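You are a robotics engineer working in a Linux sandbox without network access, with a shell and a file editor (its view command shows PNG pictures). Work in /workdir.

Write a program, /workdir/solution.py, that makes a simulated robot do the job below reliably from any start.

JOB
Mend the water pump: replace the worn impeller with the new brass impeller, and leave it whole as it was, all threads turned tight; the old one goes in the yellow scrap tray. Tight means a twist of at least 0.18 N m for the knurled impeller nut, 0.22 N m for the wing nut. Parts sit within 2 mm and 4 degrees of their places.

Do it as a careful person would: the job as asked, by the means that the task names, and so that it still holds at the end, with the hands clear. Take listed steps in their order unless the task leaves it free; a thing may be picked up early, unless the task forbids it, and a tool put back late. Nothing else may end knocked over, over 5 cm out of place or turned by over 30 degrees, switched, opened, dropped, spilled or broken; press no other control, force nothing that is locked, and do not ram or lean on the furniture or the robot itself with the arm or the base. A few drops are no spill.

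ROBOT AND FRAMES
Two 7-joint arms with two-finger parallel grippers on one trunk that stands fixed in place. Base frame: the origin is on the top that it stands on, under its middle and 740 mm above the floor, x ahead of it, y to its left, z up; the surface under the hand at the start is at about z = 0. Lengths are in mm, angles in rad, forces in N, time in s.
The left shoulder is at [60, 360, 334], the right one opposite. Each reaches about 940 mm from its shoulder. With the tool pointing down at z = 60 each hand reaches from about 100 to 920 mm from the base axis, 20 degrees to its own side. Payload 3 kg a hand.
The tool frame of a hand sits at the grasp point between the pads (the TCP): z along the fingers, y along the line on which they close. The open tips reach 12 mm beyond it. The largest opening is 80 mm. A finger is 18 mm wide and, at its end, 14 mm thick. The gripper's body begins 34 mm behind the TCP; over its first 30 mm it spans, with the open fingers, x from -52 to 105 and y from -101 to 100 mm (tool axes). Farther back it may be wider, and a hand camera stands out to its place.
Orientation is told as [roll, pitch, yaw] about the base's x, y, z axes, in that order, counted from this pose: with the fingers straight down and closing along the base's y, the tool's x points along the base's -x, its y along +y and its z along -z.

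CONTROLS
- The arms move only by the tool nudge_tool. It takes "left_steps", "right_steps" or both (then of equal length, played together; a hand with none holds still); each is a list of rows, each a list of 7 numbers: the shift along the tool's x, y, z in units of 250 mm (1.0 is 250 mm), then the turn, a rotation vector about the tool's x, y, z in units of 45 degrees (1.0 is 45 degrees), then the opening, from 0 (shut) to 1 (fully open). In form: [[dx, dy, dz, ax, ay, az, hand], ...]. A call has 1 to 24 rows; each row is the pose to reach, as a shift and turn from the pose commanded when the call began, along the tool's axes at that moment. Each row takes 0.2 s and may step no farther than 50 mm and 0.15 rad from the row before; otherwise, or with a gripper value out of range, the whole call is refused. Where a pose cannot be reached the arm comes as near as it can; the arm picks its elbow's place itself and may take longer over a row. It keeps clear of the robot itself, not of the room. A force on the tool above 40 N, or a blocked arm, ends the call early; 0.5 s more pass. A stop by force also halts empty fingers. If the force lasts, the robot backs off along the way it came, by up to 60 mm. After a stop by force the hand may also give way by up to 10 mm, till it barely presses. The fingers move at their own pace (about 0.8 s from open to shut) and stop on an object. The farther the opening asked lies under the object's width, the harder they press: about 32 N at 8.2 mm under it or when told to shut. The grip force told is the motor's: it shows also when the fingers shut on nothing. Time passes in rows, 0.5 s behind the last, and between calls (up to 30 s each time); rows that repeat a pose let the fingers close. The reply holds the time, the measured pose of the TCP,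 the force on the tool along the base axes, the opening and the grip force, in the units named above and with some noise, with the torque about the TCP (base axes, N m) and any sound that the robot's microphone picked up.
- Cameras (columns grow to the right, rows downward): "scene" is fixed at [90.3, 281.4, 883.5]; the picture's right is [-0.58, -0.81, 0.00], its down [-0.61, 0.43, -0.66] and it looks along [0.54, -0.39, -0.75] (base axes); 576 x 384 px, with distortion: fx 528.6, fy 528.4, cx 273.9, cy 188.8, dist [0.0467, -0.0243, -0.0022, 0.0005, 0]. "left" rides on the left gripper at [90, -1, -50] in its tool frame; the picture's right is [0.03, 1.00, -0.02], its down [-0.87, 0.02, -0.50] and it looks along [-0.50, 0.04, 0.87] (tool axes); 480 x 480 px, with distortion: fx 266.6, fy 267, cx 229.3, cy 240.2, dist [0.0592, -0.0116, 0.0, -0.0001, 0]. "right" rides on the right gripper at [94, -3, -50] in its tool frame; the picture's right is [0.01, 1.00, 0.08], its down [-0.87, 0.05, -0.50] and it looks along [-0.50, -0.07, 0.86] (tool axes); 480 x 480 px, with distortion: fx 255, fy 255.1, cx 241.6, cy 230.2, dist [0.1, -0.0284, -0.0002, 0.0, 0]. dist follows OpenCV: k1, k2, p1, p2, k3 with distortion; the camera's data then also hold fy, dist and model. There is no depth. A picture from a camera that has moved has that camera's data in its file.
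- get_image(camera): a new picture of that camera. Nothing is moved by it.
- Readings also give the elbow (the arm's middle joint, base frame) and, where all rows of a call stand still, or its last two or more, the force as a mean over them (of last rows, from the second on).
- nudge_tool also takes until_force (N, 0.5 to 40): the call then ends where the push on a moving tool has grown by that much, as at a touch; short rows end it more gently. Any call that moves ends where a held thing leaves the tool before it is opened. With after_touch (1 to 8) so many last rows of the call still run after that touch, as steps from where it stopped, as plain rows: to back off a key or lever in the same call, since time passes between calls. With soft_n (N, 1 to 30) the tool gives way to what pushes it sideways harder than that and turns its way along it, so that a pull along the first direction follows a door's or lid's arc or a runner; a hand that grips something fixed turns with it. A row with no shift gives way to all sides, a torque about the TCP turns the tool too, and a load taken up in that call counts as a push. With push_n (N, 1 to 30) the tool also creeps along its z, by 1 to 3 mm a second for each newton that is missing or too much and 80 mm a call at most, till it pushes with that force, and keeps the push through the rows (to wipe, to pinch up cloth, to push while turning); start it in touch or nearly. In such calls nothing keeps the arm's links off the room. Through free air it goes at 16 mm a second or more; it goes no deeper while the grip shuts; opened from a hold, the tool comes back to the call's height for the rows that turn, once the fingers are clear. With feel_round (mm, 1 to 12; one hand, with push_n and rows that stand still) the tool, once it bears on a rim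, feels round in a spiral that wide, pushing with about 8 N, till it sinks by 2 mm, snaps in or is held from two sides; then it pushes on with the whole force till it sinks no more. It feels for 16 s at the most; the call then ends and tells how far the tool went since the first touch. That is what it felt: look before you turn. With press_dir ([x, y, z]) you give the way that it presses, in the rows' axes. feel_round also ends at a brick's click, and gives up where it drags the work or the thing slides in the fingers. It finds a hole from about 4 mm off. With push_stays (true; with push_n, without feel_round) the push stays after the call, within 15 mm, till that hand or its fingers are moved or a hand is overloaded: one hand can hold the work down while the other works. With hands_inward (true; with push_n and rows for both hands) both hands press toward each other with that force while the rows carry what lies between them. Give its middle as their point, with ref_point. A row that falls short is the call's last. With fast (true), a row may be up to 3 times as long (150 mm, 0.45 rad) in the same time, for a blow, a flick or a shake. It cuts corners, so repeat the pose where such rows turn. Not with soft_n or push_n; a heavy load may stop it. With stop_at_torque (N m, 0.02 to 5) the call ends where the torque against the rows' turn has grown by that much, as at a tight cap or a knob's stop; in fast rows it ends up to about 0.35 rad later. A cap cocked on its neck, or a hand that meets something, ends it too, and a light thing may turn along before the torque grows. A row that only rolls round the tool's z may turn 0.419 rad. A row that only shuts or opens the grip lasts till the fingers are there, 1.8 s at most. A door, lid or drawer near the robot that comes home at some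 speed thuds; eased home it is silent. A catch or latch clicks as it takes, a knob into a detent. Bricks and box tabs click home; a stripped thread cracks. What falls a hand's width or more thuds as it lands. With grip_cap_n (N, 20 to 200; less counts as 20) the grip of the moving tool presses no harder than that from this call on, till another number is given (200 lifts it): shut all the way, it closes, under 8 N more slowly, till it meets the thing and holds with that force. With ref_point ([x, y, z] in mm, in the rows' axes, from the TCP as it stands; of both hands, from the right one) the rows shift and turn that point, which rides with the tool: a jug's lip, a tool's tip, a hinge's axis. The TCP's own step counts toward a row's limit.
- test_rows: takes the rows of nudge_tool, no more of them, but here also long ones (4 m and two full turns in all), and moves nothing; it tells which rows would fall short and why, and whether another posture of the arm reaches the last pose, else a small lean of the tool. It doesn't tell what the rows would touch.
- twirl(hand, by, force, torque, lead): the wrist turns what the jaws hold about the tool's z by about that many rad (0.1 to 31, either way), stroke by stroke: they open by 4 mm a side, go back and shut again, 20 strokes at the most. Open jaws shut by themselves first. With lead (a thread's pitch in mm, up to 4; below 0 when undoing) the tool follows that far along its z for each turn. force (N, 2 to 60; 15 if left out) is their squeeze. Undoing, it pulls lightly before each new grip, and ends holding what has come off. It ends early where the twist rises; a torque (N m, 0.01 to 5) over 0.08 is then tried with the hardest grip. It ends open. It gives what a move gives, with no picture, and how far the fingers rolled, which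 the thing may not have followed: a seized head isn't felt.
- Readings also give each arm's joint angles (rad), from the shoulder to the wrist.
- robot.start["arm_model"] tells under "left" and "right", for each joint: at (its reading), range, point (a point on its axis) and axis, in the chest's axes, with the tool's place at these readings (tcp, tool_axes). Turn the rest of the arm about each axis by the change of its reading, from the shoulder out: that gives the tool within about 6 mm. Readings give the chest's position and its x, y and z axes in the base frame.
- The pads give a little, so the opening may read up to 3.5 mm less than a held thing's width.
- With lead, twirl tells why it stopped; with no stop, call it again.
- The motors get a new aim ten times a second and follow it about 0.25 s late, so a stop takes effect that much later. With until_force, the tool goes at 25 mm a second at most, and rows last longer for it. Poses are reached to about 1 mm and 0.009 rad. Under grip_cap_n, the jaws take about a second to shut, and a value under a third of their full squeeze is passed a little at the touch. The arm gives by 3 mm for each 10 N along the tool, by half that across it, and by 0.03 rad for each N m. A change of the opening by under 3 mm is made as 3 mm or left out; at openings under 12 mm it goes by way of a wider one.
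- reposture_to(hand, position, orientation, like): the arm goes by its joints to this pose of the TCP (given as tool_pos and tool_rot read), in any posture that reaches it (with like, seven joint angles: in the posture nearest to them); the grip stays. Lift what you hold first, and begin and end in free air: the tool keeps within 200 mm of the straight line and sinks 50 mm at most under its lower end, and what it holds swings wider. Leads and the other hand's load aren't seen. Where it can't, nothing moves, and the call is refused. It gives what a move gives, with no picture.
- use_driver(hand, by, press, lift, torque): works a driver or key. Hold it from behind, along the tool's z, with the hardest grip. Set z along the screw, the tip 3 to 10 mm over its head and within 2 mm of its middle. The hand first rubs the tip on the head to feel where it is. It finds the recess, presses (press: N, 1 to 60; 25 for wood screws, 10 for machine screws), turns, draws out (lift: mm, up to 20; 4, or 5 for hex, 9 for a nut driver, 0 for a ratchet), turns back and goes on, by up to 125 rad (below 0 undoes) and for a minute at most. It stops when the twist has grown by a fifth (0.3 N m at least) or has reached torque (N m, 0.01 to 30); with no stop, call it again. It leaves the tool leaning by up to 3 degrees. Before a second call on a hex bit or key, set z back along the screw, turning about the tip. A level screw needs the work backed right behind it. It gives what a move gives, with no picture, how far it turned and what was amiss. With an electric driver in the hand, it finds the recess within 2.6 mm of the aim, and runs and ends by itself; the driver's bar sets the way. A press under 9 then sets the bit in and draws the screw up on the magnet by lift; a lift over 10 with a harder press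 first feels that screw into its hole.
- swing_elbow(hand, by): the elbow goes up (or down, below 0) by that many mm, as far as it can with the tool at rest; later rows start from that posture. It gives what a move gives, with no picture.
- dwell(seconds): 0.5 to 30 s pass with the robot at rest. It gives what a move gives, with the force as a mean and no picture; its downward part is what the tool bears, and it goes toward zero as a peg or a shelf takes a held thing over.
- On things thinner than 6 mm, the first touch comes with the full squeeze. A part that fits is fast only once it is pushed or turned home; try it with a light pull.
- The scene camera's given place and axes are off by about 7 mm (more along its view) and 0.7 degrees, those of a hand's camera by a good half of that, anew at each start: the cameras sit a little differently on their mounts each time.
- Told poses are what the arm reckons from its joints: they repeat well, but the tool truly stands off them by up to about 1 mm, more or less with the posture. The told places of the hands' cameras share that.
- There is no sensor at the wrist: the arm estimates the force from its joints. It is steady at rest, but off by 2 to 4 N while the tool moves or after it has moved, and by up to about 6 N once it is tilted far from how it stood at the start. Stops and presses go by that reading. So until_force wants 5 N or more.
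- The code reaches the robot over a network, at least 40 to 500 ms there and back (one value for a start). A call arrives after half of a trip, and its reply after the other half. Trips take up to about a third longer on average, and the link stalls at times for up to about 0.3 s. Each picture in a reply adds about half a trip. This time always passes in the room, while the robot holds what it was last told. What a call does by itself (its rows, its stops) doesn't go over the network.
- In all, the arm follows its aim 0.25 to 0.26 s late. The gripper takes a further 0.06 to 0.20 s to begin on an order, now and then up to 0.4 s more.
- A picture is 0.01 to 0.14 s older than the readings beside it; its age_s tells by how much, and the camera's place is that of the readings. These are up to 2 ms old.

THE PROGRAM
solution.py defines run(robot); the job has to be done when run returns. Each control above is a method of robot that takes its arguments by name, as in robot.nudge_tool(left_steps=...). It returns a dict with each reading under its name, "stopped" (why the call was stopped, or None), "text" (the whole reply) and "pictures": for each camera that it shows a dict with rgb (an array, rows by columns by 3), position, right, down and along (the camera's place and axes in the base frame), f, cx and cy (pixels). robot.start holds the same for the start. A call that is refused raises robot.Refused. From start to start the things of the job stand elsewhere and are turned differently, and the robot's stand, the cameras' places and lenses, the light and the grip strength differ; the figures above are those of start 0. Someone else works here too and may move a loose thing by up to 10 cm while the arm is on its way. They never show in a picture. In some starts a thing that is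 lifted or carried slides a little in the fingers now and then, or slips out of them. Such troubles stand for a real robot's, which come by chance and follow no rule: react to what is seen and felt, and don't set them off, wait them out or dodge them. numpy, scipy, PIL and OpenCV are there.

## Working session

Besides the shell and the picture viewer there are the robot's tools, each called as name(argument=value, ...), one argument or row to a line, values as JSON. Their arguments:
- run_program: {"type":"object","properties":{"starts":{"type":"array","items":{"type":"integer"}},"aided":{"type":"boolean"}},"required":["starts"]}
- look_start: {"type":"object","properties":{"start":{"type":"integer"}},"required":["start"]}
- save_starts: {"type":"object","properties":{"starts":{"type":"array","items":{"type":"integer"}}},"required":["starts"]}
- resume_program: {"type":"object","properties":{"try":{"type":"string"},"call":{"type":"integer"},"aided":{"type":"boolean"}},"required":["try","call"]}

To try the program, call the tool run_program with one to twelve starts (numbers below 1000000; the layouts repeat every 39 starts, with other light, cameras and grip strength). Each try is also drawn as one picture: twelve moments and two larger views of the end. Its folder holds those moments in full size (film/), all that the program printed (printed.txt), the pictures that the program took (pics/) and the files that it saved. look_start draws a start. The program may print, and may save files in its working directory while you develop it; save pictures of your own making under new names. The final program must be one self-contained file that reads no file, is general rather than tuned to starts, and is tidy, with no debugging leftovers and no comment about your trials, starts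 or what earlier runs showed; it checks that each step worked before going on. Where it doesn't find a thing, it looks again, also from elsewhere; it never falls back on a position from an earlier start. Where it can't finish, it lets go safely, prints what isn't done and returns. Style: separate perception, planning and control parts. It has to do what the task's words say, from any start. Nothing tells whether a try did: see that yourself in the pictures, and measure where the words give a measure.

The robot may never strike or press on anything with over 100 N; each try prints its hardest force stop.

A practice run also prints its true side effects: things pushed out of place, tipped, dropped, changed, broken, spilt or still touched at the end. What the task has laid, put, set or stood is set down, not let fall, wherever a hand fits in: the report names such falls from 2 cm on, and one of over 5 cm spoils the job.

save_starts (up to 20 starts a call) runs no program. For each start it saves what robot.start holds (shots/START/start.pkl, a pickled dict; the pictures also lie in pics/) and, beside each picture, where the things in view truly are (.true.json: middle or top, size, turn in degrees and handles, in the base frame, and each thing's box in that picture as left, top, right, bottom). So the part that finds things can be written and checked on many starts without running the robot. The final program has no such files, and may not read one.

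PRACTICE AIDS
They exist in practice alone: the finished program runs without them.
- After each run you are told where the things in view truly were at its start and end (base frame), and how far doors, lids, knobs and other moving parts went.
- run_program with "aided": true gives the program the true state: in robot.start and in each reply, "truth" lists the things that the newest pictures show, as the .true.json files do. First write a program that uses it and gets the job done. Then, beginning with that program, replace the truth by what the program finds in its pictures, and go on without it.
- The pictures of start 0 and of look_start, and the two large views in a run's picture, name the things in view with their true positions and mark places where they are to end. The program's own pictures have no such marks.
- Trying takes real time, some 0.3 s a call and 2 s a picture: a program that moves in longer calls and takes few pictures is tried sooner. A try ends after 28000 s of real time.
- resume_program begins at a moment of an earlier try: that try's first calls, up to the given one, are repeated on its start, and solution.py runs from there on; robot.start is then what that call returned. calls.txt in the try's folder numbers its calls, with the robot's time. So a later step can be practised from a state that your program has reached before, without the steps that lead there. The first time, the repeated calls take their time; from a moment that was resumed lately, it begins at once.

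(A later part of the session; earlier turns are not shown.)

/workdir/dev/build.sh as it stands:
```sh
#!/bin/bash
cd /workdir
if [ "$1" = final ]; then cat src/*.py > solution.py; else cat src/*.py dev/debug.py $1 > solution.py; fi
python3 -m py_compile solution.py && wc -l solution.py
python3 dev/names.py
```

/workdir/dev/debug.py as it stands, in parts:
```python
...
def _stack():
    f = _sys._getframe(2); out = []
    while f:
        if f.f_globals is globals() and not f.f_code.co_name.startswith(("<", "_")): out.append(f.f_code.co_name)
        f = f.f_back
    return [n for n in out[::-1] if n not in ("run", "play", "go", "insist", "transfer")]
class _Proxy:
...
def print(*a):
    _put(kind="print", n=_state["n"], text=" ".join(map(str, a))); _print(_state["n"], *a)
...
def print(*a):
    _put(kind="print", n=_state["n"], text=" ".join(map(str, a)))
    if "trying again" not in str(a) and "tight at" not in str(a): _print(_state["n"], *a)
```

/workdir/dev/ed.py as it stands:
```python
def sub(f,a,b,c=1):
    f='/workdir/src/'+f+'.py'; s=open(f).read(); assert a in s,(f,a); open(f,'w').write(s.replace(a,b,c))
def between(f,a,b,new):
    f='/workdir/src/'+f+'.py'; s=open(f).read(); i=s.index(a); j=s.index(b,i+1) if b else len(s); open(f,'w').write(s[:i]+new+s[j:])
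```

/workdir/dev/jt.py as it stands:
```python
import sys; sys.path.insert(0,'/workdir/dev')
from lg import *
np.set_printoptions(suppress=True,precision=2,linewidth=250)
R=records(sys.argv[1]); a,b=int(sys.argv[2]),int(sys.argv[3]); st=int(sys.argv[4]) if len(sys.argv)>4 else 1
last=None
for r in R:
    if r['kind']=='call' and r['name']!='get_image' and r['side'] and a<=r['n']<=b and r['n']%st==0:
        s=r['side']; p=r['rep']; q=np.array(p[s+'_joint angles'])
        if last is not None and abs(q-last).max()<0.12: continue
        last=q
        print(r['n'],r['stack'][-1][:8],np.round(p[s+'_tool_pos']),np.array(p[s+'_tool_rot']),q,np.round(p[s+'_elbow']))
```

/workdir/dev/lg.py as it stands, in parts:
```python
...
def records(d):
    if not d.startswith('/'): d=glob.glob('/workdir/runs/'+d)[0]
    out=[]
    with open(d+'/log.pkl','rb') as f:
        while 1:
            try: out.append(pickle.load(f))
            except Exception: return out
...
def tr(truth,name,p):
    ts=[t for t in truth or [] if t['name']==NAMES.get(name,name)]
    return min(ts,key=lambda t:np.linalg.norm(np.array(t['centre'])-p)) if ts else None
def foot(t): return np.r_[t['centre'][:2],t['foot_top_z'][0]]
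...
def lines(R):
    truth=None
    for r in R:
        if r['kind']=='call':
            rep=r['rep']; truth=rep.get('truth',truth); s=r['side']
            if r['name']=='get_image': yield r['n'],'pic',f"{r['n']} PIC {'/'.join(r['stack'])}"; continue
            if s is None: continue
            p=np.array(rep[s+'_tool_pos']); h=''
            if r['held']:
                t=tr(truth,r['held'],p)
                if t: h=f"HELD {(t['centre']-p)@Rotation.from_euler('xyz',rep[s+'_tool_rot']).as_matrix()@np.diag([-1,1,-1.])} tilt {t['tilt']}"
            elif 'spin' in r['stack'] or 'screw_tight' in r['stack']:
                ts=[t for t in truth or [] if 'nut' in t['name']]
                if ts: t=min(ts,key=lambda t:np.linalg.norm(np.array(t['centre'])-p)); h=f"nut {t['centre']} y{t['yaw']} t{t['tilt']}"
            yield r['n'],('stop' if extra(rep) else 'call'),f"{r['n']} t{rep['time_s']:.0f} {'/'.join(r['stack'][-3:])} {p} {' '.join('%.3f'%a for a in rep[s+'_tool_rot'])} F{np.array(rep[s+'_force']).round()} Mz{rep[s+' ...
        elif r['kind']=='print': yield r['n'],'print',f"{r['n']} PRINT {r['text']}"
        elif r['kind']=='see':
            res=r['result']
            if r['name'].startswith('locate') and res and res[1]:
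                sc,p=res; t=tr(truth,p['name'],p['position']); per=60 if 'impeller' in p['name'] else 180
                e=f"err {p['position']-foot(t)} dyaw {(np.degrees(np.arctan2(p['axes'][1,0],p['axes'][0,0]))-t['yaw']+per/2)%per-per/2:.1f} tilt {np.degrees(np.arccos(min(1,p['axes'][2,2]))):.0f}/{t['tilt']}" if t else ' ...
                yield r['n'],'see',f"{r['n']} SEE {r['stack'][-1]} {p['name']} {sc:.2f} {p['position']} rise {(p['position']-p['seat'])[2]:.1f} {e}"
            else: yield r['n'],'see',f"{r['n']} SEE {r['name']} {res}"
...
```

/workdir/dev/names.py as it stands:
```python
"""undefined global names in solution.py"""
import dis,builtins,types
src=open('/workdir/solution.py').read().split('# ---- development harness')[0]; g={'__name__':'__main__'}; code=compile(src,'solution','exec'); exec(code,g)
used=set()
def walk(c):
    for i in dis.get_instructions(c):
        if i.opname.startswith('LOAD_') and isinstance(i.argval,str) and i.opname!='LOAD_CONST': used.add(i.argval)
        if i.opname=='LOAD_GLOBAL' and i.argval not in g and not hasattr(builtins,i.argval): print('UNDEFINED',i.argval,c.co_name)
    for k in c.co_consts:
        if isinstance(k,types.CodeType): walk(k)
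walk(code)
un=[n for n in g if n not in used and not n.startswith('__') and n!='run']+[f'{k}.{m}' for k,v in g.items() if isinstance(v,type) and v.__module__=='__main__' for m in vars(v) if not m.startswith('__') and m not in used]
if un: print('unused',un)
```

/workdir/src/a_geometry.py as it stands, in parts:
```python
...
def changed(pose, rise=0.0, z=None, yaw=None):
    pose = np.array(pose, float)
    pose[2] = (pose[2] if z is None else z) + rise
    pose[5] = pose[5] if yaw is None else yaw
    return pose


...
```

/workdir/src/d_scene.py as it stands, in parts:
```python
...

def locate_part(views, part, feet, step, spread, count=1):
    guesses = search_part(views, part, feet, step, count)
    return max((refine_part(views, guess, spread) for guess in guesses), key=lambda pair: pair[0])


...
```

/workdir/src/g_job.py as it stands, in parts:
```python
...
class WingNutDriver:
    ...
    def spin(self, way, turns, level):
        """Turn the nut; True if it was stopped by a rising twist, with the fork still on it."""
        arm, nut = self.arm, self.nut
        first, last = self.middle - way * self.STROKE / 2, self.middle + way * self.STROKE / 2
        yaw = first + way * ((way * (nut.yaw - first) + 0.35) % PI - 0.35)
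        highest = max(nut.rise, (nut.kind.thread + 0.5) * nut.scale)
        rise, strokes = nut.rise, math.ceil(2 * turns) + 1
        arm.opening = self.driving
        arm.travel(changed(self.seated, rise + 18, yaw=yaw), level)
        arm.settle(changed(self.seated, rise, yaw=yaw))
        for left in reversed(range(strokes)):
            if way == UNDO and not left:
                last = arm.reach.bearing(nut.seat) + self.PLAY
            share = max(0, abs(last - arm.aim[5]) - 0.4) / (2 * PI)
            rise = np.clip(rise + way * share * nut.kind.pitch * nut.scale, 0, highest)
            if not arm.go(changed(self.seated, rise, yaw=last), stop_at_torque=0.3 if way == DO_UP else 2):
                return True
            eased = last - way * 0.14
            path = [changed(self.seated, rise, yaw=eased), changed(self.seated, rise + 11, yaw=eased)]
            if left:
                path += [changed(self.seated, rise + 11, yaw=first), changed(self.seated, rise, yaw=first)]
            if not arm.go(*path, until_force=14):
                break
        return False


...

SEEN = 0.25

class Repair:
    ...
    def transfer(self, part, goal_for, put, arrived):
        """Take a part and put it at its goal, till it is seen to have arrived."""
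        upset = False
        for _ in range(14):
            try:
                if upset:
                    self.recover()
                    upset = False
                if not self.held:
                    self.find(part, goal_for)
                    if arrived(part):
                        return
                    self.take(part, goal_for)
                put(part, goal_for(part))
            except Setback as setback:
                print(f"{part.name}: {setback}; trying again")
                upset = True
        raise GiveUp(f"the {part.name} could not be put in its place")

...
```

```bash
cd /workdir/dev; python3 - <<'EOF'
from ed import *
sub('g_job','''            eased = last - way * 0.14
            path = [changed(self.seated, rise, yaw=eased), changed(self.seated, rise + 11, yaw=eased)]
            if left:
                path += [changed(self.seated, rise + 11, yaw=first), changed(self.seated, rise, yaw=first)]
''','''            eased, over = last - way * 0.14, rise + 12 + 35 * np.linalg.norm(self.seated[3:5])
            path = [changed(self.seated, rise, yaw=eased), changed(self.seated, over, yaw=eased)]
            if left:
                path += [changed(self.seated, over, yaw=first), changed(self.seated, rise, yaw=first)]
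''')
sub('g_job','SEEN = 0.25','SEEN = 0.33')
EOF
cat > scores.py <<'EOF'
from lg import *
import collections
S=collections.defaultdict(list)
for d in sum([sorted(glob.glob('/workdir/runs/'+a)) for a in sys.argv[1:]],[]):
    truth=None
    for r in records(d):
        if r['kind']=='call': truth=r['rep'].get('truth',truth)
        if r['kind']=='see' and r['name']=='locate_part':
            sc,p=r['result']; t=tr(truth,p['name'],p['position'])
            e=p['position']-foot(t) if t else np.full(3,99.)
            S[r['stack'][-1],p['name'].replace('first ','').replace('second ','')].append((sc,*e,t['tilt'] if t else 0))
for k in sorted(S):
    a=np.array(S[k]); ok=(np.abs(a[:,1:4]).max(1)<5)&(a[:,4]<20)
    print('%-16s %-15s n%3d'%(*k,ok.sum()),'low',' '.join('%.2f'%x for x in np.sort(a[ok,0])[:3]),'med %.2f'%np.median(a[ok,0]),'sd',a[ok,1:4].std(0),'z',a[ok,3].min().round(1),a[ok,3].max().round(1),'| false',' '.join('%.2f'%x for x in np.sort(a[~ok,0])[::-1][:6]))
EOF
python3 scores.py '018*' '020*'; ./build.sh
```

```text
locate_in_hand   brass impeller  n  2 low 0.59 0.64 med 0.62 sd [0.2 0.  0.7] z -1.2 0.1 | false 
locate_in_hand   cover           n  6 low 0.53 0.56 0.56 med 0.56 sd [0.9 0.3 0.3] z -1.3 -0.4 | false 
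locate_in_hand   knurled nut     n  5 low 0.49 0.60 0.60 med 0.60 sd [0.5 0.5 0.2] z -1.2 -0.6 | false 
locate_in_hand   wing nut        n 13 low 0.33 0.36 0.39 med 0.46 sd [0.5 0.4 1. ] z -4.0 0.5 | false 
locate_in_hand   worn impeller   n  4 low 0.48 0.53 0.59 med 0.56 sd [0.8 0.4 0.3] z -0.9 -0.2 | false 
locate_on_bench  brass impeller  n  6 low 0.67 0.67 0.70 med 0.70 sd [0.7 0.4 0.5] z -1.3 -0.0 | false 
locate_on_bench  cover           n  6 low 0.74 0.76 0.77 med 0.78 sd [0.9 0.5 0.3] z -1.4 -0.6 | false 
locate_on_bench  knurled nut     n 11 low 0.51 0.54 0.55 med 0.62 sd [0.5 0.7 0.4] z -1.4 -0.1 | false 0.75 0.61 0.10 0.05
locate_on_bench  wing nut        n 17 low 0.37 0.37 0.45 med 0.58 sd [1.  0.4 0.3] z -1.4 -0.6 | false 0.22
locate_on_bench  worn impeller   n  3 low 0.68 0.72 0.74 med 0.72 sd [0.1 0.2 0.4] z -1.2 -0.3 | false 
locate_on_seat   brass impeller  n  6 low 0.64 0.67 0.67 med 0.67 sd [0.6 0.6 0.7] z -2.6 -0.1 | false 
locate_on_seat   cover           n 10 low 0.57 0.58 0.58 med 0.60 sd [0.6 0.5 0.5] z -2.0 -0.5 | false 
locate_on_seat   knurled nut     n 46 low 0.53 0.56 0.57 med 0.70 sd [0.5 0.4 0.9] z -1.6 1.7 | false 
locate_on_seat   wing nut        n 40 low 0.39 0.40 0.40 med 0.52 sd [0.6 0.5 0.5] z -1.9 0.2 | false 
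locate_on_seat   worn impeller   n  4 low 0.60 0.60 0.60 med 0.60 sd [0.7 0.6 0.4] z -1.2 -0.3 | false 
survey           brass impeller  n  7 low 0.65 0.65 0.67 med 0.69 sd [1.1 0.8 0.4] z -1.4 -0.2 | false 0.27
1454 solution.py
```

```bash
cd /workdir/dev; sed -i 's/SEEN = 0.33/SEEN = 0.29/' ../src/g_job.py; ./build.sh
```

```text
1454 solution.py
```

run_program(
  starts=[2,3,4,6,11,12,13,23,29,32,34,36],
  aided=true,
)

```text
start 2: the program ran to its end; ended at 1139 s after 665 calls; force stops 0; side effects: none; picture: runs/025_start2/film.png
truly, at the start (base frame, mm): new brass impeller middle [663.0, 116.0, 3.0], turned 20.0 degrees; pump inlet cover middle [722.0, -37.0, 147.0], turned -172.0 degrees; knurled impeller nut middle [722.0, -37.0, 148.0], turned -99.0 degrees; wing nut middle [787.0, -28.0, 145.0], turned -142.0 degrees; wing nut middle [656.0, -46.0, 145.0], turned 37.0 degrees; pan top [437.0, -224.0, -6.0], turned -147.0 degrees; leaflet middle [856.0, -308.0, 116.0], turned -175.0 degrees
truly, at the end (base frame, mm): new brass impeller middle [722.0, -37.0, 125.0], turned 7.0 degrees; pump inlet cover middle [722.0, -38.0, 147.0], turned 139.0 degrees; knurled impeller nut middle [722.0, -37.0, 147.0], turned 80.0 degrees; wing nut middle [787.0, -28.0, 144.0], turned -58.0 degrees; wing nut middle [656.0, -46.0, 144.0], turned -56.0 degrees; worn impeller middle [438.0, -226.0, 7.0], turned -170.0 degrees; pan top [437.0, -224.0, -6.0], turned -147.0 degrees; yellow scrap tray middle [437.0, -224.0, 6.0], turned -147.0 degrees
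665 done

start 3: the program ran to its end; ended at 648 s after 355 calls; force stops 0; side effects: none; picture: runs/025_start3/film.png
truly, at the start (base frame, mm): new brass impeller middle [769.0, 87.0, 6.0], turned -75.0 degrees; pump inlet cover middle [719.0, -71.0, 158.0], turned -168.0 degrees; knurled impeller nut middle [719.0, -71.0, 159.0], turned -59.0 degrees; wing nut middle [787.0, -56.0, 156.0], turned 120.0 degrees; wing nut middle [651.0, -86.0, 155.0], turned -167.0 degrees; pan top [434.0, -82.0, -4.0], turned 149.0 degrees; leaflet middle [798.0, -276.0, 119.0], turned -174.0 degrees; yellow scrap tray middle [434.0, -82.0, 7.0], turned 149.0 degrees
truly, at the end (base frame, mm): new brass impeller middle [769.0, 87.0, 6.0], turned -75.0 degrees; pump inlet cover middle [549.0, 39.0, 17.0], turned -168.0 degrees; knurled impeller nut middle [469.0, -311.0, 2.0], turned 132.0 degrees; wing nut middle [389.0, -211.0, 3.0], turned -75.0 degrees; wing nut middle [459.0, -241.0, 3.0], turned 60.0 degrees; worn impeller middle [436.0, -80.0, 10.0], turned -137.0 degrees; leaflet middle [798.0, -276.0, 119.0], turned -174.0 degrees; yellow scrap tray middle [434.0, -82.0, 7.0], turned 149.0 degrees
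355 not done: the brass impeller could not be put in its place

start 4: the program ran to its end; ended at 1054 s after 603 calls; force stops 0; side effects: none; picture: runs/025_start4/film.png
truly, at the start (base frame, mm): new brass impeller middle [359.0, -50.0, 13.0], turned -98.0 degrees; pump inlet cover middle [685.0, -92.0, 175.0], turned -171.0 degrees; knurled impeller nut middle [685.0, -92.0, 175.0], turned 10.0 degrees; wing nut middle [759.0, -80.0, 173.0], turned 72.0 degrees; wing nut middle [612.0, -103.0, 171.0], turned -171.0 degrees; pan top [416.0, -203.0, 2.0], turned -175.0 degrees
truly, at the end (base frame, mm): new brass impeller middle [686.0, -91.0, 149.0], turned -111.0 degrees; pump inlet cover middle [685.0, -92.0, 175.0], turned -171.0 degrees; knurled impeller nut middle [685.0, -92.0, 174.0], turned -162.0 degrees; wing nut middle [759.0, -80.0, 171.0], turned 141.0 degrees; wing nut middle [612.0, -103.0, 171.0], turned 157.0 degrees; worn impeller middle [416.0, -204.0, 17.0], turned 162.0 degrees; pan top [416.0, -203.0, 2.0], turned -175.0 degrees; yellow scrap tray middle [416.0, -203.0, 13.0], turned -175.0 degrees
603 done

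start 6: the program ran to its end; ended at 1191 s after 600 calls; force stops 0; side effects: none; picture: runs/025_start6/film.png
truly, at the start (base frame, mm): new brass impeller middle [457.0, 12.0, 7.0], turned 57.0 degrees; pump inlet cover middle [705.0, -71.0, 172.0], turned -173.0 degrees; knurled impeller nut middle [705.0, -71.0, 173.0], turned 7.0 degrees; wing nut middle [781.0, -62.0, 170.0], turned -42.0 degrees; wing nut middle [630.0, -80.0, 168.0], turned -173.0 degrees; pan top [418.0, -178.0, -4.0], turned -173.0 degrees
truly, at the end (base frame, mm): new brass impeller middle [705.0, -71.0, 146.0], turned 9.0 degrees; pump inlet cover middle [705.0, -71.0, 172.0], turned 127.0 degrees; knurled impeller nut middle [705.0, -71.0, 172.0], turned 45.0 degrees; wing nut middle [781.0, -62.0, 168.0], turned 8.0 degrees; wing nut middle [630.0, -80.0, 168.0], turned -21.0 degrees; worn impeller middle [416.0, -179.0, 11.0], turned 176.0 degrees; pan top [418.0, -178.0, -4.0], turned -173.0 degrees; yellow scrap tray middle [418.0, -178.0, 6.0], turned -173.0 degrees
600 done

start 11: the program ran to its end; ended at 1231 s after 653 calls; force stops 0; side effects: none; picture: runs/025_start11/film.png
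truly, at the start (base frame, mm): new brass impeller middle [569.0, -4.0, 12.0], turned 179.0 degrees; pump inlet cover middle [712.0, -21.0, 179.0], turned -167.0 degrees; knurled impeller nut middle [712.0, -21.0, 179.0], turned -33.0 degrees; wing nut middle [787.0, -4.0, 175.0], turned -167.0 degrees; wing nut middle [638.0, -39.0, 176.0], turned 125.0 degrees; pan top [395.0, -109.0, 1.0], turned -161.0 degrees; leaflet middle [761.0, -296.0, 140.0], turned -168.0 degrees
truly, at the end (base frame, mm): new brass impeller middle [712.0, -21.0, 153.0], turned -107.0 degrees; pump inlet cover middle [713.0, -21.0, 179.0], turned 139.0 degrees; knurled impeller nut middle [712.0, -21.0, 179.0], turned -91.0 degrees; wing nut middle [787.0, -4.0, 175.0], turned -174.0 degrees; wing nut middle [638.0, -39.0, 175.0], turned 23.0 degrees; worn impeller middle [395.0, -110.0, 16.0], turned -175.0 degrees; pan top [395.0, -109.0, 1.0], turned -161.0 degrees; yellow scrap tray middle [395.0, -109.0, 13.0], turned -161.0 degrees
653 done

start 12: the program ran to its end; ended at 1211 s after 686 calls; force stops 0; side effects: pressed on wally- with the arm or base; picture: runs/025_start12/film.png
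truly, at the start (base frame, mm): new brass impeller middle [420.0, -165.0, 7.0], turned 85.0 degrees; pump inlet cover middle [615.0, -292.0, 158.0], turned 172.0 degrees; knurled impeller nut middle [615.0, -292.0, 157.0], turned 172.0 degrees; wing nut middle [683.0, -302.0, 155.0], turned 25.0 degrees; wing nut middle [546.0, -283.0, 154.0], turned 172.0 degrees; pan top [320.0, -337.0, -2.0], turned -178.0 degrees; leaflet middle [569.0, -562.0, 132.0], turned 175.0 degrees; yellow scrap tray middle [320.0, -337.0, 9.0], turned -178.0 degrees
truly, at the end (base frame, mm): new brass impeller middle [615.0, -292.0, 134.0], turned 53.0 degrees; pump inlet cover middle [615.0, -293.0, 158.0], turned 123.0 degrees; knurled impeller nut middle [615.0, -292.0, 157.0], turned 86.0 degrees; wing nut middle [683.0, -302.0, 153.0], turned -16.0 degrees; wing nut middle [546.0, -283.0, 153.0], turned -159.0 degrees; worn impeller middle [339.0, -339.0, 11.0], turned 102.0 degrees; pan top [320.0, -337.0, -2.0], turned -178.0 degrees; yellow scrap tray middle [320.0, -337.0, 9.0], turned -178.0 degrees
686 done

start 13: the program ran to its end; ended at 1153 s after 609 calls; force stops 0; side effects: none; picture: runs/025_start13/film.png
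truly, at the start (base frame, mm): new brass impeller middle [661.0, 7.0, 6.0], turned -18.0 degrees; pump inlet cover middle [681.0, -153.0, 170.0], turned -178.0 degrees; knurled impeller nut middle [681.0, -153.0, 170.0], turned -178.0 degrees; wing nut middle [757.0, -151.0, 166.0], turned -178.0 degrees; wing nut middle [606.0, -155.0, 167.0], turned 114.0 degrees; pan top [398.0, -169.0, -5.0], turned -165.0 degrees; leaflet middle [606.0, -432.0, 134.0], turned -179.0 degrees; yellow scrap tray middle [398.0, -169.0, 6.0], turned -165.0 degrees
truly, at the end (base frame, mm): new brass impeller middle [681.0, -153.0, 144.0], turned -120.0 degrees; pump inlet cover middle [682.0, -153.0, 170.0], turned 132.0 degrees; knurled impeller nut middle [681.0, -153.0, 170.0], turned 96.0 degrees; wing nut middle [757.0, -151.0, 166.0], turned 9.0 degrees; wing nut middle [606.0, -155.0, 166.0], turned 9.0 degrees; worn impeller middle [398.0, -169.0, 10.0], turned -168.0 degrees; pan top [398.0, -169.0, -5.0], turned -165.0 degrees; yellow scrap tray middle [398.0, -169.0, 6.0], turned -165.0 degrees; leaflet middle [606.0, -432.0, 134.0], turned -179.0 degrees
609 done

start 23: the program ran to its end; ended at 1168 s after 581 calls; force stops 0; side effects: none; picture: runs/025_start23/film.png
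truly, at the start (base frame, mm): new brass impeller middle [577.0, 289.0, 3.0], turned 83.0 degrees; pump inlet cover middle [768.0, 231.0, 152.0], turned -150.0 degrees; knurled impeller nut middle [768.0, 231.0, 151.0], turned -150.0 degrees; wing nut middle [827.0, 265.0, 149.0], turned -95.0 degrees; wing nut middle [709.0, 197.0, 149.0], turned -161.0 degrees; pan top [616.0, 116.0, -6.0], turned -65.0 degrees
truly, at the end (base frame, mm): pump inlet cover middle [768.0, 230.0, 152.0], turned -150.0 degrees; knurled impeller nut middle [768.0, 231.0, 151.0], turned -10.0 degrees; wing nut middle [827.0, 265.0, 148.0], turned -86.0 degrees; wing nut middle [709.0, 197.0, 148.0], turned -94.0 degrees; worn impeller middle [616.0, 116.0, 7.0], turned -108.0 degrees; pan top [616.0, 116.0, -6.0], turned -65.0 degrees; yellow scrap tray middle [616.0, 116.0, 5.0], turned -65.0 degrees
581 done

start 29: the program ran to its end; ended at 1291 s after 629 calls; force stops 0; side effects: wp wing0 is still touched; picture: runs/025_start29/film.png
truly, at the start (base frame, mm): new brass impeller middle [344.0, -108.0, 15.0], turned 149.0 degrees; pump inlet cover middle [648.0, -254.0, 181.0], turned 176.0 degrees; knurled impeller nut middle [648.0, -254.0, 182.0], turned -99.0 degrees; wing nut middle [724.0, -260.0, 176.0], turned 176.0 degrees; wing nut middle [572.0, -249.0, 178.0], turned -146.0 degrees; pan top [363.0, -287.0, 4.0], turned -178.0 degrees; leaflet middle [676.0, -520.0, 128.0], turned 172.0 degrees; yellow scrap tray middle [363.0, -287.0, 16.0], turned -178.0 degrees
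truly, at the end (base frame, mm): new brass impeller middle [648.0, -254.0, 154.0], turned 116.0 degrees; pump inlet cover middle [648.0, -254.0, 181.0], turned -128.0 degrees; knurled impeller nut middle [648.0, -254.0, 180.0], turned -56.0 degrees; wing nut middle [724.0, -260.0, 176.0], turned 161.0 degrees; wing nut middle [572.0, -249.0, 176.0], turned 157.0 degrees; worn impeller middle [363.0, -287.0, 19.0], turned 168.0 degrees; pan top [363.0, -287.0, 4.0], turned -178.0 degrees; leaflet middle [676.0, -520.0, 128.0], turned 172.0 degrees; yellow scrap tray middle [363.0, -287.0, 16.0], turned -178.0 degrees
629 CRASH Setback('it slipped out of the fingers') ['screw_down:1243', 'grip:973', 'play:954', 'command:944']

start 32: the program ran to its end; ended at 6 s after 5 calls; force stops 0; side effects: none; picture: runs/025_start32/film.png
truly, at the start (base frame, mm): new brass impeller middle [13.0, -146.0, 5.0], turned -71.0 degrees; pump inlet cover middle [183.0, 42.0, 153.0], turned -97.0 degrees; wing nut middle [192.0, 109.0, 150.0], turned -78.0 degrees; wing nut middle [175.0, -25.0, 151.0], turned 14.0 degrees; pan top [242.0, -232.0, -4.0], turned -83.0 degrees; leaflet middle [448.0, 88.0, 132.0], turned -96.0 degrees; yellow scrap tray middle [242.0, -232.0, 7.0], turned -83.0 degrees
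truly, at the end (base frame, mm): new brass impeller middle [13.0, -146.0, 5.0], turned -71.0 degrees; pump inlet cover middle [183.0, 42.0, 153.0], turned -97.0 degrees; knurled impeller nut middle [183.0, 42.0, 155.0], turned 141.0 degrees; wing nut middle [192.0, 109.0, 150.0], turned -78.0 degrees; wing nut middle [175.0, -25.0, 151.0], turned 14.0 degrees; worn impeller middle [183.0, 42.0, 130.0], turned -97.0 degrees; pan top [242.0, -232.0, -4.0], turned -83.0 degrees; leaflet middle [448.0, 88.0, 132.0], turned -96.0 degrees
4 CRASH Setback('the arm refused a move (it found no way there; nothing moved)') ['look:1136', 'travel:990', 'swing_to:978', 'command:941']

start 34: the program ran to its end; ended at 1338 s after 614 calls; force stops 0; side effects: none; picture: runs/025_start34/film.png
truly, at the start (base frame, mm): new brass impeller middle [521.0, 56.0, 9.0], turned -33.0 degrees; pump inlet cover middle [725.0, -21.0, 176.0], turned -171.0 degrees; knurled impeller nut middle [725.0, -21.0, 178.0], turned 79.0 degrees; wing nut middle [801.0, -10.0, 172.0], turned -171.0 degrees; wing nut middle [649.0, -33.0, 172.0], turned -171.0 degrees; pan top [432.0, -129.0, -2.0], turned -154.0 degrees; leaflet middle [815.0, -252.0, 136.0], turned -173.0 degrees
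truly, at the end (base frame, mm): new brass impeller middle [725.0, -21.0, 150.0], turned -51.0 degrees; pump inlet cover middle [725.0, -20.0, 176.0], turned 136.0 degrees; knurled impeller nut middle [725.0, -21.0, 176.0], turned 16.0 degrees; wing nut middle [801.0, -10.0, 172.0], turned -13.0 degrees; wing nut middle [649.0, -33.0, 172.0], turned 63.0 degrees; worn impeller middle [432.0, -129.0, 13.0], turned -167.0 degrees; pan top [432.0, -129.0, -2.0], turned -154.0 degrees; yellow scrap tray middle [432.0, -129.0, 8.0], turned -154.0 degrees
614 done

start 36: the program ran to its end; ended at 1251 s after 686 calls; force stops 0; side effects: none; picture: runs/025_start36/film.png
truly, at the start (base frame, mm): new brass impeller middle [403.0, -75.0, 8.0], turned -6.0 degrees; pump inlet cover middle [662.0, -223.0, 168.0], turned 177.0 degrees; knurled impeller nut middle [662.0, -223.0, 170.0], turned -5.0 degrees; wing nut middle [735.0, -226.0, 166.0], turned 27.0 degrees; wing nut middle [588.0, -219.0, 164.0], turned 177.0 degrees; pan top [352.0, -297.0, -2.0], turned 146.0 degrees; yellow scrap tray middle [352.0, -297.0, 10.0], turned 146.0 degrees; leaflet middle [670.0, -486.0, 130.0], turned 178.0 degrees
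truly, at the end (base frame, mm): new brass impeller middle [662.0, -222.0, 143.0], turned -3.0 degrees; pump inlet cover middle [662.0, -222.0, 168.0], turned 132.0 degrees; knurled impeller nut middle [662.0, -223.0, 168.0], turned -13.0 degrees; wing nut middle [735.0, -226.0, 164.0], turned -115.0 degrees; wing nut middle [588.0, -219.0, 164.0], turned 66.0 degrees; worn impeller middle [364.0, -295.0, 12.0], turned 132.0 degrees; pan top [352.0, -297.0, -2.0], turned 146.0 degrees; yellow scrap tray middle [352.0, -297.0, 10.0], turned 146.0 degrees
686 done
```

View /workdir/runs/025_start2/film.png

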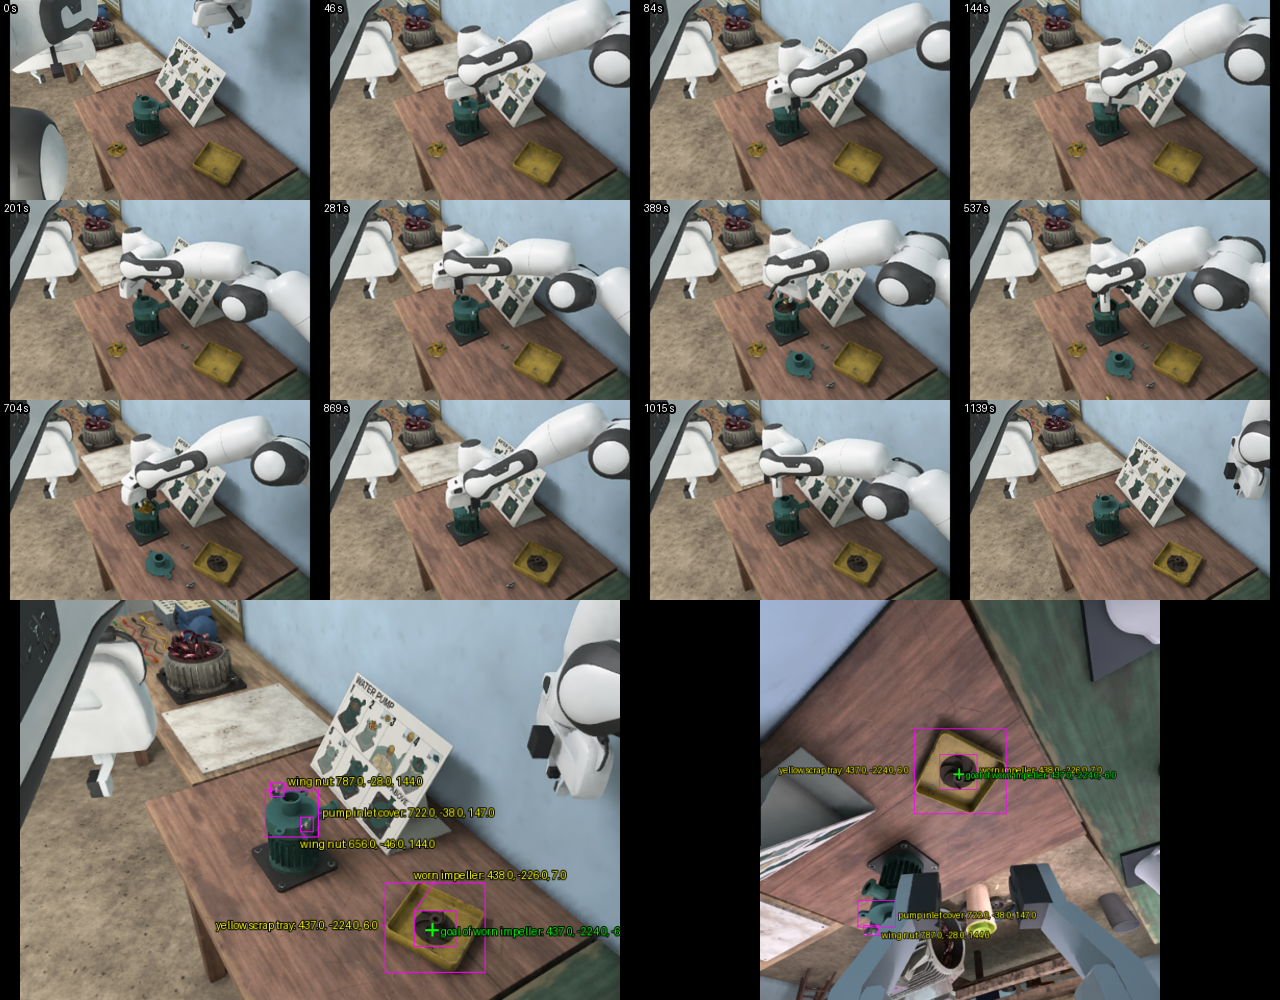

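```bash
cd /workdir/dev; python3 lg.py 025_start2 see,print | grep -n "cover\|PRINT" | cut -c1-170
```

```text
16:178 SEE locate_on_seat cover 0.63 [721.5 -37.9 122.7] rise -0.1 err [-0.5 -0.9 -2.3] dyaw -0.1 tilt 0/0
17:191 SEE locate_in_hand cover 0.56 [521.2 -17.6   7.9] rise -114.8 err [-0.8 -0.6 -1.1] dyaw -0.1 tilt 0/0
18:191 SEE check_hold cover 0.56 [521.2 -17.6   7.9] rise -114.8 err [-0.8 -0.6 -1.1] dyaw -0.1 tilt 0/0
19:201 SEE locate_on_bench cover 0.77 [522.3 -17.8 -11. ] rise -133.7 err [-0.7 -0.8 -1. ] dyaw -0.2 tilt 0/0
39:443 PRINT knurled nut: tight at 0.30 N m
40:448 SEE locate_on_bench cover 0.77 [522.  -17.9 -11.1] rise -133.8 err [-1.  -0.9 -1.1] dyaw -0.1 tilt 0/0
41:460 SEE locate_in_hand cover 0.60 [721.2 -37.6 163.5] rise 40.8 err [ 0.2  0.4 -1.5] dyaw 48.1 tilt 0/0
42:460 SEE check_hold cover 0.60 [721.2 -37.6 163.5] rise 40.8 err [ 0.2  0.4 -1.5] dyaw 48.1 tilt 0/0
43:473 SEE locate_on_seat cover 0.70 [721.4 -38.4 122.8] rise 0.1 err [-0.6 -0.4 -2.2] dyaw 0.2 tilt 0/0
50:568 PRINT first wing nut: tight at 0.41 N m
57:663 PRINT second wing nut: tight at 0.53 N m
58:665 PRINT done
```

```bash
cd /workdir/dev; for d in ../runs/025_start*; do echo "== $(basename $d): $(python3 lg.py $(basename $d) print | sed 's/PRINT //; s/; trying again//; s/ N m//' | uniq -f1 | tr '\n' '|' | cut -c1-700)"; done; python3 scores.py '025*' 2>&1 | tail -18
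```

```text
== 025_start11: 427 knurled nut: tight at 0.46|548 first wing nut: tight at 1.52|651 second wing nut: tight at 0.43|653 done|
== 025_start12: 74 first wing nut: the arm was stopped on its way|335 knurled nut: it slipped out of the fingers|530 knurled nut: tight at 0.31|621 first wing nut: tight at 2.05|684 second wing nut: tight at 0.61|686 done|
== 025_start13: 447 knurled nut: tight at 0.35|542 first wing nut: tight at 1.61|607 second wing nut: tight at 2.20|609 done|
== 025_start2: 443 knurled nut: tight at 0.30|568 first wing nut: tight at 0.41|663 second wing nut: tight at 0.53|665 done|
== 025_start23: 419 knurled nut: tight at 0.30|513 first wing nut: tight at 0.56|579 second wing nut: tight at 0.84|581 done|
== 025_start29: 438 knurled nut: tight at 0.64|537 first wing nut: tight at 2.09|629 CRASH Setback('it slipped out of the fingers') ['screw_down:1243', 'grip:973', 'play:954', 'command:944']|
== 025_start3: 329 brass impeller: the hand cannot get at the brass impeller|355 not done: the brass impeller could not be put in its place|
== 025_start32: 4 CRASH Setback('the arm refused a move (it found no way there; nothing moved)') ['look:1136', 'travel:990', 'swing_to:978', 'command:941']|
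== 025_start34: 423 knurled nut: tight at 0.40|435 cover: the fingers missed it|534 first wing nut: tight at 1.53|612 second wing nut: tight at 0.57|614 done|
== 025_start36: 440 knurled nut: tight at 0.32|571 first wing nut: tight at 0.79|684 second wing nut: tight at 0.30|686 done|
== 025_start4: 437 knurled nut: tight at 0.34|533 first wing nut: tight at 0.76|601 second wing nut: tight at 0.88|603 done|
== 025_start6: 419 knurled nut: tight at 0.38|537 first wing nut: tight at 1.51|598 second wing nut: tight at 0.99|600 done|
locate_in_hand   brass impeller  n 11 low 0.41 0.50 0.53 med 0.58 sd [0.4 0.6 0.6] z -1.7 0.5 | false 
locate_in_hand   cover           n 21 low 0.50 0.51 0.52 med 0.56 sd [0.6 0.6 0.6] z -1.5 0.8 | false 
locate_in_hand   knurled nut     n 22 low 0.34 0.40 0.47 med 0.55 sd [0.5 0.7 0.6] z -2.2 0.3 | false 
locate_in_hand   wing nut        n 46 low 0.26 0.30 0.35 med 0.46 sd [0.6 0.9 1.1] z -4.7 2.0 | false 
locate_in_hand   worn impeller   n 11 low 0.53 0.55 0.56 med 0.57 sd [0.6 0.5 0.3] z -0.4 0.8 | false 
locate_on_bench  brass impeller  n 11 low 0.64 0.66 0.67 med 0.70 sd [0.5 0.9 0.7] z -1.8 0.3 | false 
locate_on_bench  cover           n 22 low 0.74 0.74 0.74 med 0.78 sd [0.7 0.6 0.6] z -1.7 0.3 | false 
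locate_on_bench  knurled nut     n 22 low 0.53 0.56 0.56 med 0.61 sd [0.6 0.6 0.7] z -1.9 0.3 | false 0.04
locate_on_bench  wing nut        n 42 low 0.53 0.55 0.57 med 0.66 sd [0.6 0.8 0.7] z -1.9 0.3 | false 
locate_on_bench  worn impeller   n 11 low 0.70 0.72 0.72 med 0.73 sd [0.4 0.7 0.6] z -1.6 0.4 | false 
locate_on_seat   brass impeller  n 10 low 0.62 0.67 0.67 med 0.68 sd [0.7 0.7 0.9] z -2.4 1.0 | false 
locate_on_seat   cover           n 21 low 0.57 0.57 0.58 med 0.61 sd [0.5 0.8 0.6] z -2.3 0.4 | false 
locate_on_seat   knurled nut     n 44 low 0.52 0.53 0.55 med 0.74 sd [0.5 0.8 0.5] z -1.5 0.7 | false 
locate_on_seat   wing nut        n 94 low 0.38 0.42 0.42 med 0.53 sd [0.6 0.7 0.6] z -2.2 0.6 | false 
locate_on_seat   worn impeller   n 11 low 0.57 0.60 0.60 med 0.62 sd [0.6 0.9 0.5] z -1.3 0.5 | false 
survey           brass impeller  n 11 low 0.64 0.64 0.66 med 0.70 sd [0.8 1.  0.8] z -1.9 0.8 | false 
```

```bash
cd /workdir/dev; python3 lg.py 025_start12 69 80 | cut -c1-250; python3 jt.py 025_start12 70 78 2>&1 | tail -9; python3 lg.py 025_start34 426 437 | cut -c1-200;  python3 lg.py 025_start29 624 630 | cut -c1-250
```

```text
69 t160 unscrew/spin/command [ 547.3 -283.3  178. ] 0.007 0.002 -0.822 F[ 1. -1.  1.] Mz0.15 w20.7 g0 nut [546.0, -283.0, 160.0] y116.0 t0 
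70 t162 unscrew/spin/command [ 548.  -283.9  177.5] -0.005 0.003 2.721 F[ 1. -1.  1.] Mz0.03 w20.7 g0 nut [547.0, -283.0, 160.0] y-64.0 t0 
71 t166 unscrew/spin/command [ 547.4 -283.3  177.5] 0.007 0.002 -0.827 F[ 1. -1.  1.] Mz0.17 w20.7 g0 nut [547.0, -283.0, 160.0] y-64.0 t0 
72 t169 unscrew/spin/command [ 548.  -282.2  178.6] 0.002 0.009 2.625 F[ 1. -1.  0.] Mz-0.05 w20.7 g0 nut [547.0, -283.0, 160.0] y119.0 t0 the right forearm leant on something, up to 156 N | hardest press of base, trunk or arm so far: 150 N | stopped
73 t170 unscrew/grip/command [ 549.3 -282.3  180.9] 0.009 0.018 2.689 F[ 0. -0.  0.] Mz0.07 w30.6 g0  the right forearm leant on something, up to 32 N | hardest press of base, trunk or arm so far: 150 N
74 t171 look/travel/command [ 548.8 -280.6  185.1] 0.009 0.018 2.688 F[-0. -1.  1.] Mz-0.09 w30.6 g0  the right forearm leant on something, up to 26 N | hardest press of base, trunk or arm so far: 150 N | stopped in row 1 (right hand): the arm was bl
74 PRINT first wing nut: the arm was stopped on its way; trying again
75 t172 recover/grip/command [ 548.8 -280.6  185.2] 0.009 0.018 2.689 F[ 0. -1.  1.] Mz-0.09 w42.5 g0  hardest press of base, trunk or arm so far: 150 N
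76 t173 park/recover/command [ 548.7 -279.9  200.3] 0.009 0.018 2.688 F[-0. -1.  0.] Mz0.11 w42.5 g0  the right forearm leant on something, up to 11 N | hardest press of base, trunk or arm so far: 150 N | stopped in row 3 (right hand): the arm was bl
77 t174 look/travel/command [ 548.5 -279.1  219.2] 0.009 0.019 2.691 F[ 0. -1. -0.] Mz-0.04 w42.5 g0  the right forearm leant on something, up to 12 N | hardest press of base, trunk or arm so far: 150 N
78 t176 look/travel/command [ 547.9 -283.3  219. ] -0.002 -0.006 2.241 F[1. 1. 1.] Mz-0.2 w42.5 g0  the right forearm leant on something, up to 10 N | hardest press of base, trunk or arm so far: 150 N
79 PIC park/find/see_on_pump/look/look
80 t178 look/travel/command [ 547.7 -284.4  219.4] 0.000 -0.003 -0.363 F[ 1. -1.  1.] Mz-0.03 w42.5 g0  hardest press of base, trunk or arm so far: 150 N
70 command [ 548. -284.  178.] [-0.01  0.    2.72] [-1.29  0.74  1.46  2.34 -0.95  0.96 -1.92] [ 199. -548.  562.]
71 command [ 547. -283.  178.] [ 0.01  0.   -0.83] [-0.93  0.18  1.07  2.41 -0.25  0.66  1.16] [ 175. -393.  638.]
72 command [ 548. -282.  179.] [0.   0.01 2.62] [-1.29  0.76  1.48  2.34 -0.97  0.99 -1.8 ] [ 201. -551.  558.]
77 command [ 548. -279.  219.] [0.01 0.02 2.69] [-1.36  0.74  1.6   2.32 -0.91  1.06 -1.89] [ 185. -551.  568.]
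78 command [ 548. -283.  219.] [-0.   -0.01  2.24] [-1.38  0.67  1.59  2.33 -0.81  1.   -1.51] [ 178. -535.  583.]
426 t917 reach_to/travel/command [354.6  28.  120.5] -0.003 -0.004 0.150 F[1. 1. 2.] Mz0.16 w67.8 g0  
427 t918 see_on_bench/grip/command [354.4  28.  120.7] -0.002 -0.004 0.150 F[1. 1. 2.] Mz0.16 w79.8 g0  
428 PIC fit/find/see_on_bench/look
428 SEE locate_on_bench cover 0.82 [355.2  27.6  -6.8] rise -155.9 err [ 1.2 -0.4 -0.8] dyaw -0.2 tilt 0/0
429 t920 reach_to/travel/command [354.5  28.  120.7] -0.002 -0.004 0.150 F[1. 1. 2.] Mz0.15 w67.8 g0  
430 t922 reach_to/travel/command [354.8  28.   80.3] -0.003 -0.004 0.150 F[0. 3. 2.] Mz0.04 w67.8 g0  
431 t924 reach_to/travel/command [354.9  28.2  66.5] -0.003 -0.004 0.150 F[0. 1. 3.] Mz0.12 w67.8 g0  
432 t926 take/settle/command [355.1  28.1  45.6] -0.003 -0.004 0.150 F[0. 2. 2.] Mz0.14 w67.8 g0  
433 t927 take/settle/command [355.   27.9  42.2] 0.004 0.002 0.159 F[2. 1. 1.] Mz0.09 w67.8 g0  
434 t928 take/settle/command [354.8  27.6  36.6] 0.003 0.003 0.150 F[2. 1. 2.] Mz0.09 w67.8 g0  
435 t930 take/grip/command [354.5  27.2  35.9] 0.000 0.005 0.150 F[1. 1. 1.] Mz0.14 w47.7 g37  
435 PRINT cover: the fingers missed it; trying again
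436 t931 recover/grip/command [355.4  27.8  37.1] 0.000 0.005 0.150 F[-1.  2.  1.] Mz0.03 w59.5 g0  
437 t935 fit/recover/command [355.   27.6 240.8] 0.002 0.005 0.150 F[1. 2. 1.] Mz-0.03 w59.5 g0  
624 t1283 fit/screw_down/command [ 723.9 -259.5  192. ] 0.003 -0.003 -0.974 F[-1.  0. -1.] Mz0.19 w21.3 g5  
625 t1284 unload_twist/grip/command [ 724.  -259.5  192. ] 0.004 -0.003 -0.981 F[ 1.  1. -1.] Mz-0.02 w32.3 g0  
626 t1286 screw_down/grip/command [ 724.  -259.5  191.9] 0.004 -0.003 -0.981 F[ 1.  1. -1.] Mz-0.01 w22.4 g1  
627 t1288 fit/screw_down/command [ 723.9 -259.5  191.9] 0.004 -0.003 -1.122 F[ 2.  1. -1.] Mz0.36 w23.1 g4  
628 t1289 unload_twist/grip/command [ 723.9 -259.5  191.9] 0.005 -0.003 -1.131 F[ 1.  2. -1.] Mz0.07 w33.1 g0  
629 t1290 screw_down/grip/command [ 723.6 -259.4  191.8] 0.003 -0.005 -1.098 F[ 1. -2. -1.] Mz1.08 w21.1 g35  stopped in row 1 (right hand): the held thing left the tool
629 PRINT CRASH Setback('it slipped out of the fingers') ['screw_down:1243', 'grip:973', 'play:954', 'command:944']
```

```bash
cd /workdir/dev; sed -i 's/"insist", "transfer")/"insist", "transfer", "command")/' debug.py; cat > elbow.py <<'EOF'
from lg import *
for d in sum([sorted(glob.glob('/workdir/runs/'+a)) for a in sys.argv[2:]],[]):
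    out=[];worst=(0,0,'');last=None; ymin=(0,0,'')
    for r in records(d):
        if r['kind']=='call' and r['name']!='get_image' and r['side']:
            s=r['side']; sh=np.array([60,360 if s=='left' else -360]); p=np.array(r['rep'][s+'_tool_pos'][:2])-sh; e=np.array(r['rep'][s+'_elbow'][:2])-sh
            o=(p[0]*e[1]-p[1]*e[0])/np.linalg.norm(p)
            if abs(o)>abs(worst[0]): worst=(round(o),r['n'],r['stack'][-2])
            if e[1]<ymin[0]: ymin=(round(e[1]),r['n'],r['stack'][-2])
            if 'spin' in r['stack'] and 'grip' not in r['stack'] and 'settle' not in r['stack']: out.append('%d'%o)
            elif r['name']=='reposture_to' and out and out[-1]!='\n': out.append('\n')
    print(d[-11:],s,worst,ymin)
    if sys.argv[1]=='v': print(' '.join(out))
EOF
python3 elbow.py v 025_start12; python3 elbow.py q '025*'
```

```text
025_start12 right (-212, 73, 'grip') (-192, 73, 'grip')
0 0 -8 -1 -8 -2 -10 -4 -11 -4 -11 -5 -16 -9 -19 -10 -22 -12 -26 -14 -33 -17 -41 -23 -61 -29 -98 -32 -138 -37 -169 -41 -192 -44 -207 -50 -210 -35 -61 -198 -133 -134 -210 -181 -181 -198 
 -9 -10 -54 9 -57 7 -62 4 -62 3 -67 0 -70 -1 -72 -6 -78 -10 -83 -9 -86 -15 -88 -16 -89 -20 -94 -19 -99 -22 -56 -51 
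 4 5 -47 8 -45 9 -48 7 -45 8 -42 9 -45 6 -43 8 -41 8 -44 6 -42 7 -40 8 -43 6 -41 7 -39 -9 -4 -6 -74 -6 -73 -6 -72 -6 -70 -6 -70 
 -11 -14 30 -16 33 -19 32 -19 32 -19 29 -22 28 -24 27 -26 7 
 0 -1 1 -3 2 -2 2 -2 3 2 8 1 12 4 15 6 16 7 18 12 24 11 26 
 -3 -3 31 -32 31 -26 34 -26 38 -22 42 -20 43 -15 50 -15 55 -10 56 -8 63 -5 65 

025_start11 right (-88, 62, 'spin') (-49, 652, 'swing_to')
025_start12 right (-212, 73, 'grip') (-192, 73, 'grip')
025_start13 right (-89, 66, 'spin') (-37, 326, 'swing_to')
/025_start2 right (-99, 62, 'spin') (-14, 307, 'swing_to')
025_start23 left (-80, 230, 'grip') (-165, 359, 'settle')
025_start29 right (67, 627, 'screw_down') (-83, 181, 'travel')
/025_start3 right (-101, 64, 'spin') (-21, 156, 'swing_to')
025_start32 left (-8, 2, 'swing_to') (0, 0, '')
025_start34 right (-97, 67, 'spin') (-35, 613, 'swing_to')
025_start36 right (-120, 68, 'spin') (-79, 68, 'spin')
/025_start4 right (108, 356, 'travel') (-74, 376, 'travel')
/025_start6 right (-105, 66, 'spin') (-27, 303, 'swing_to')
```

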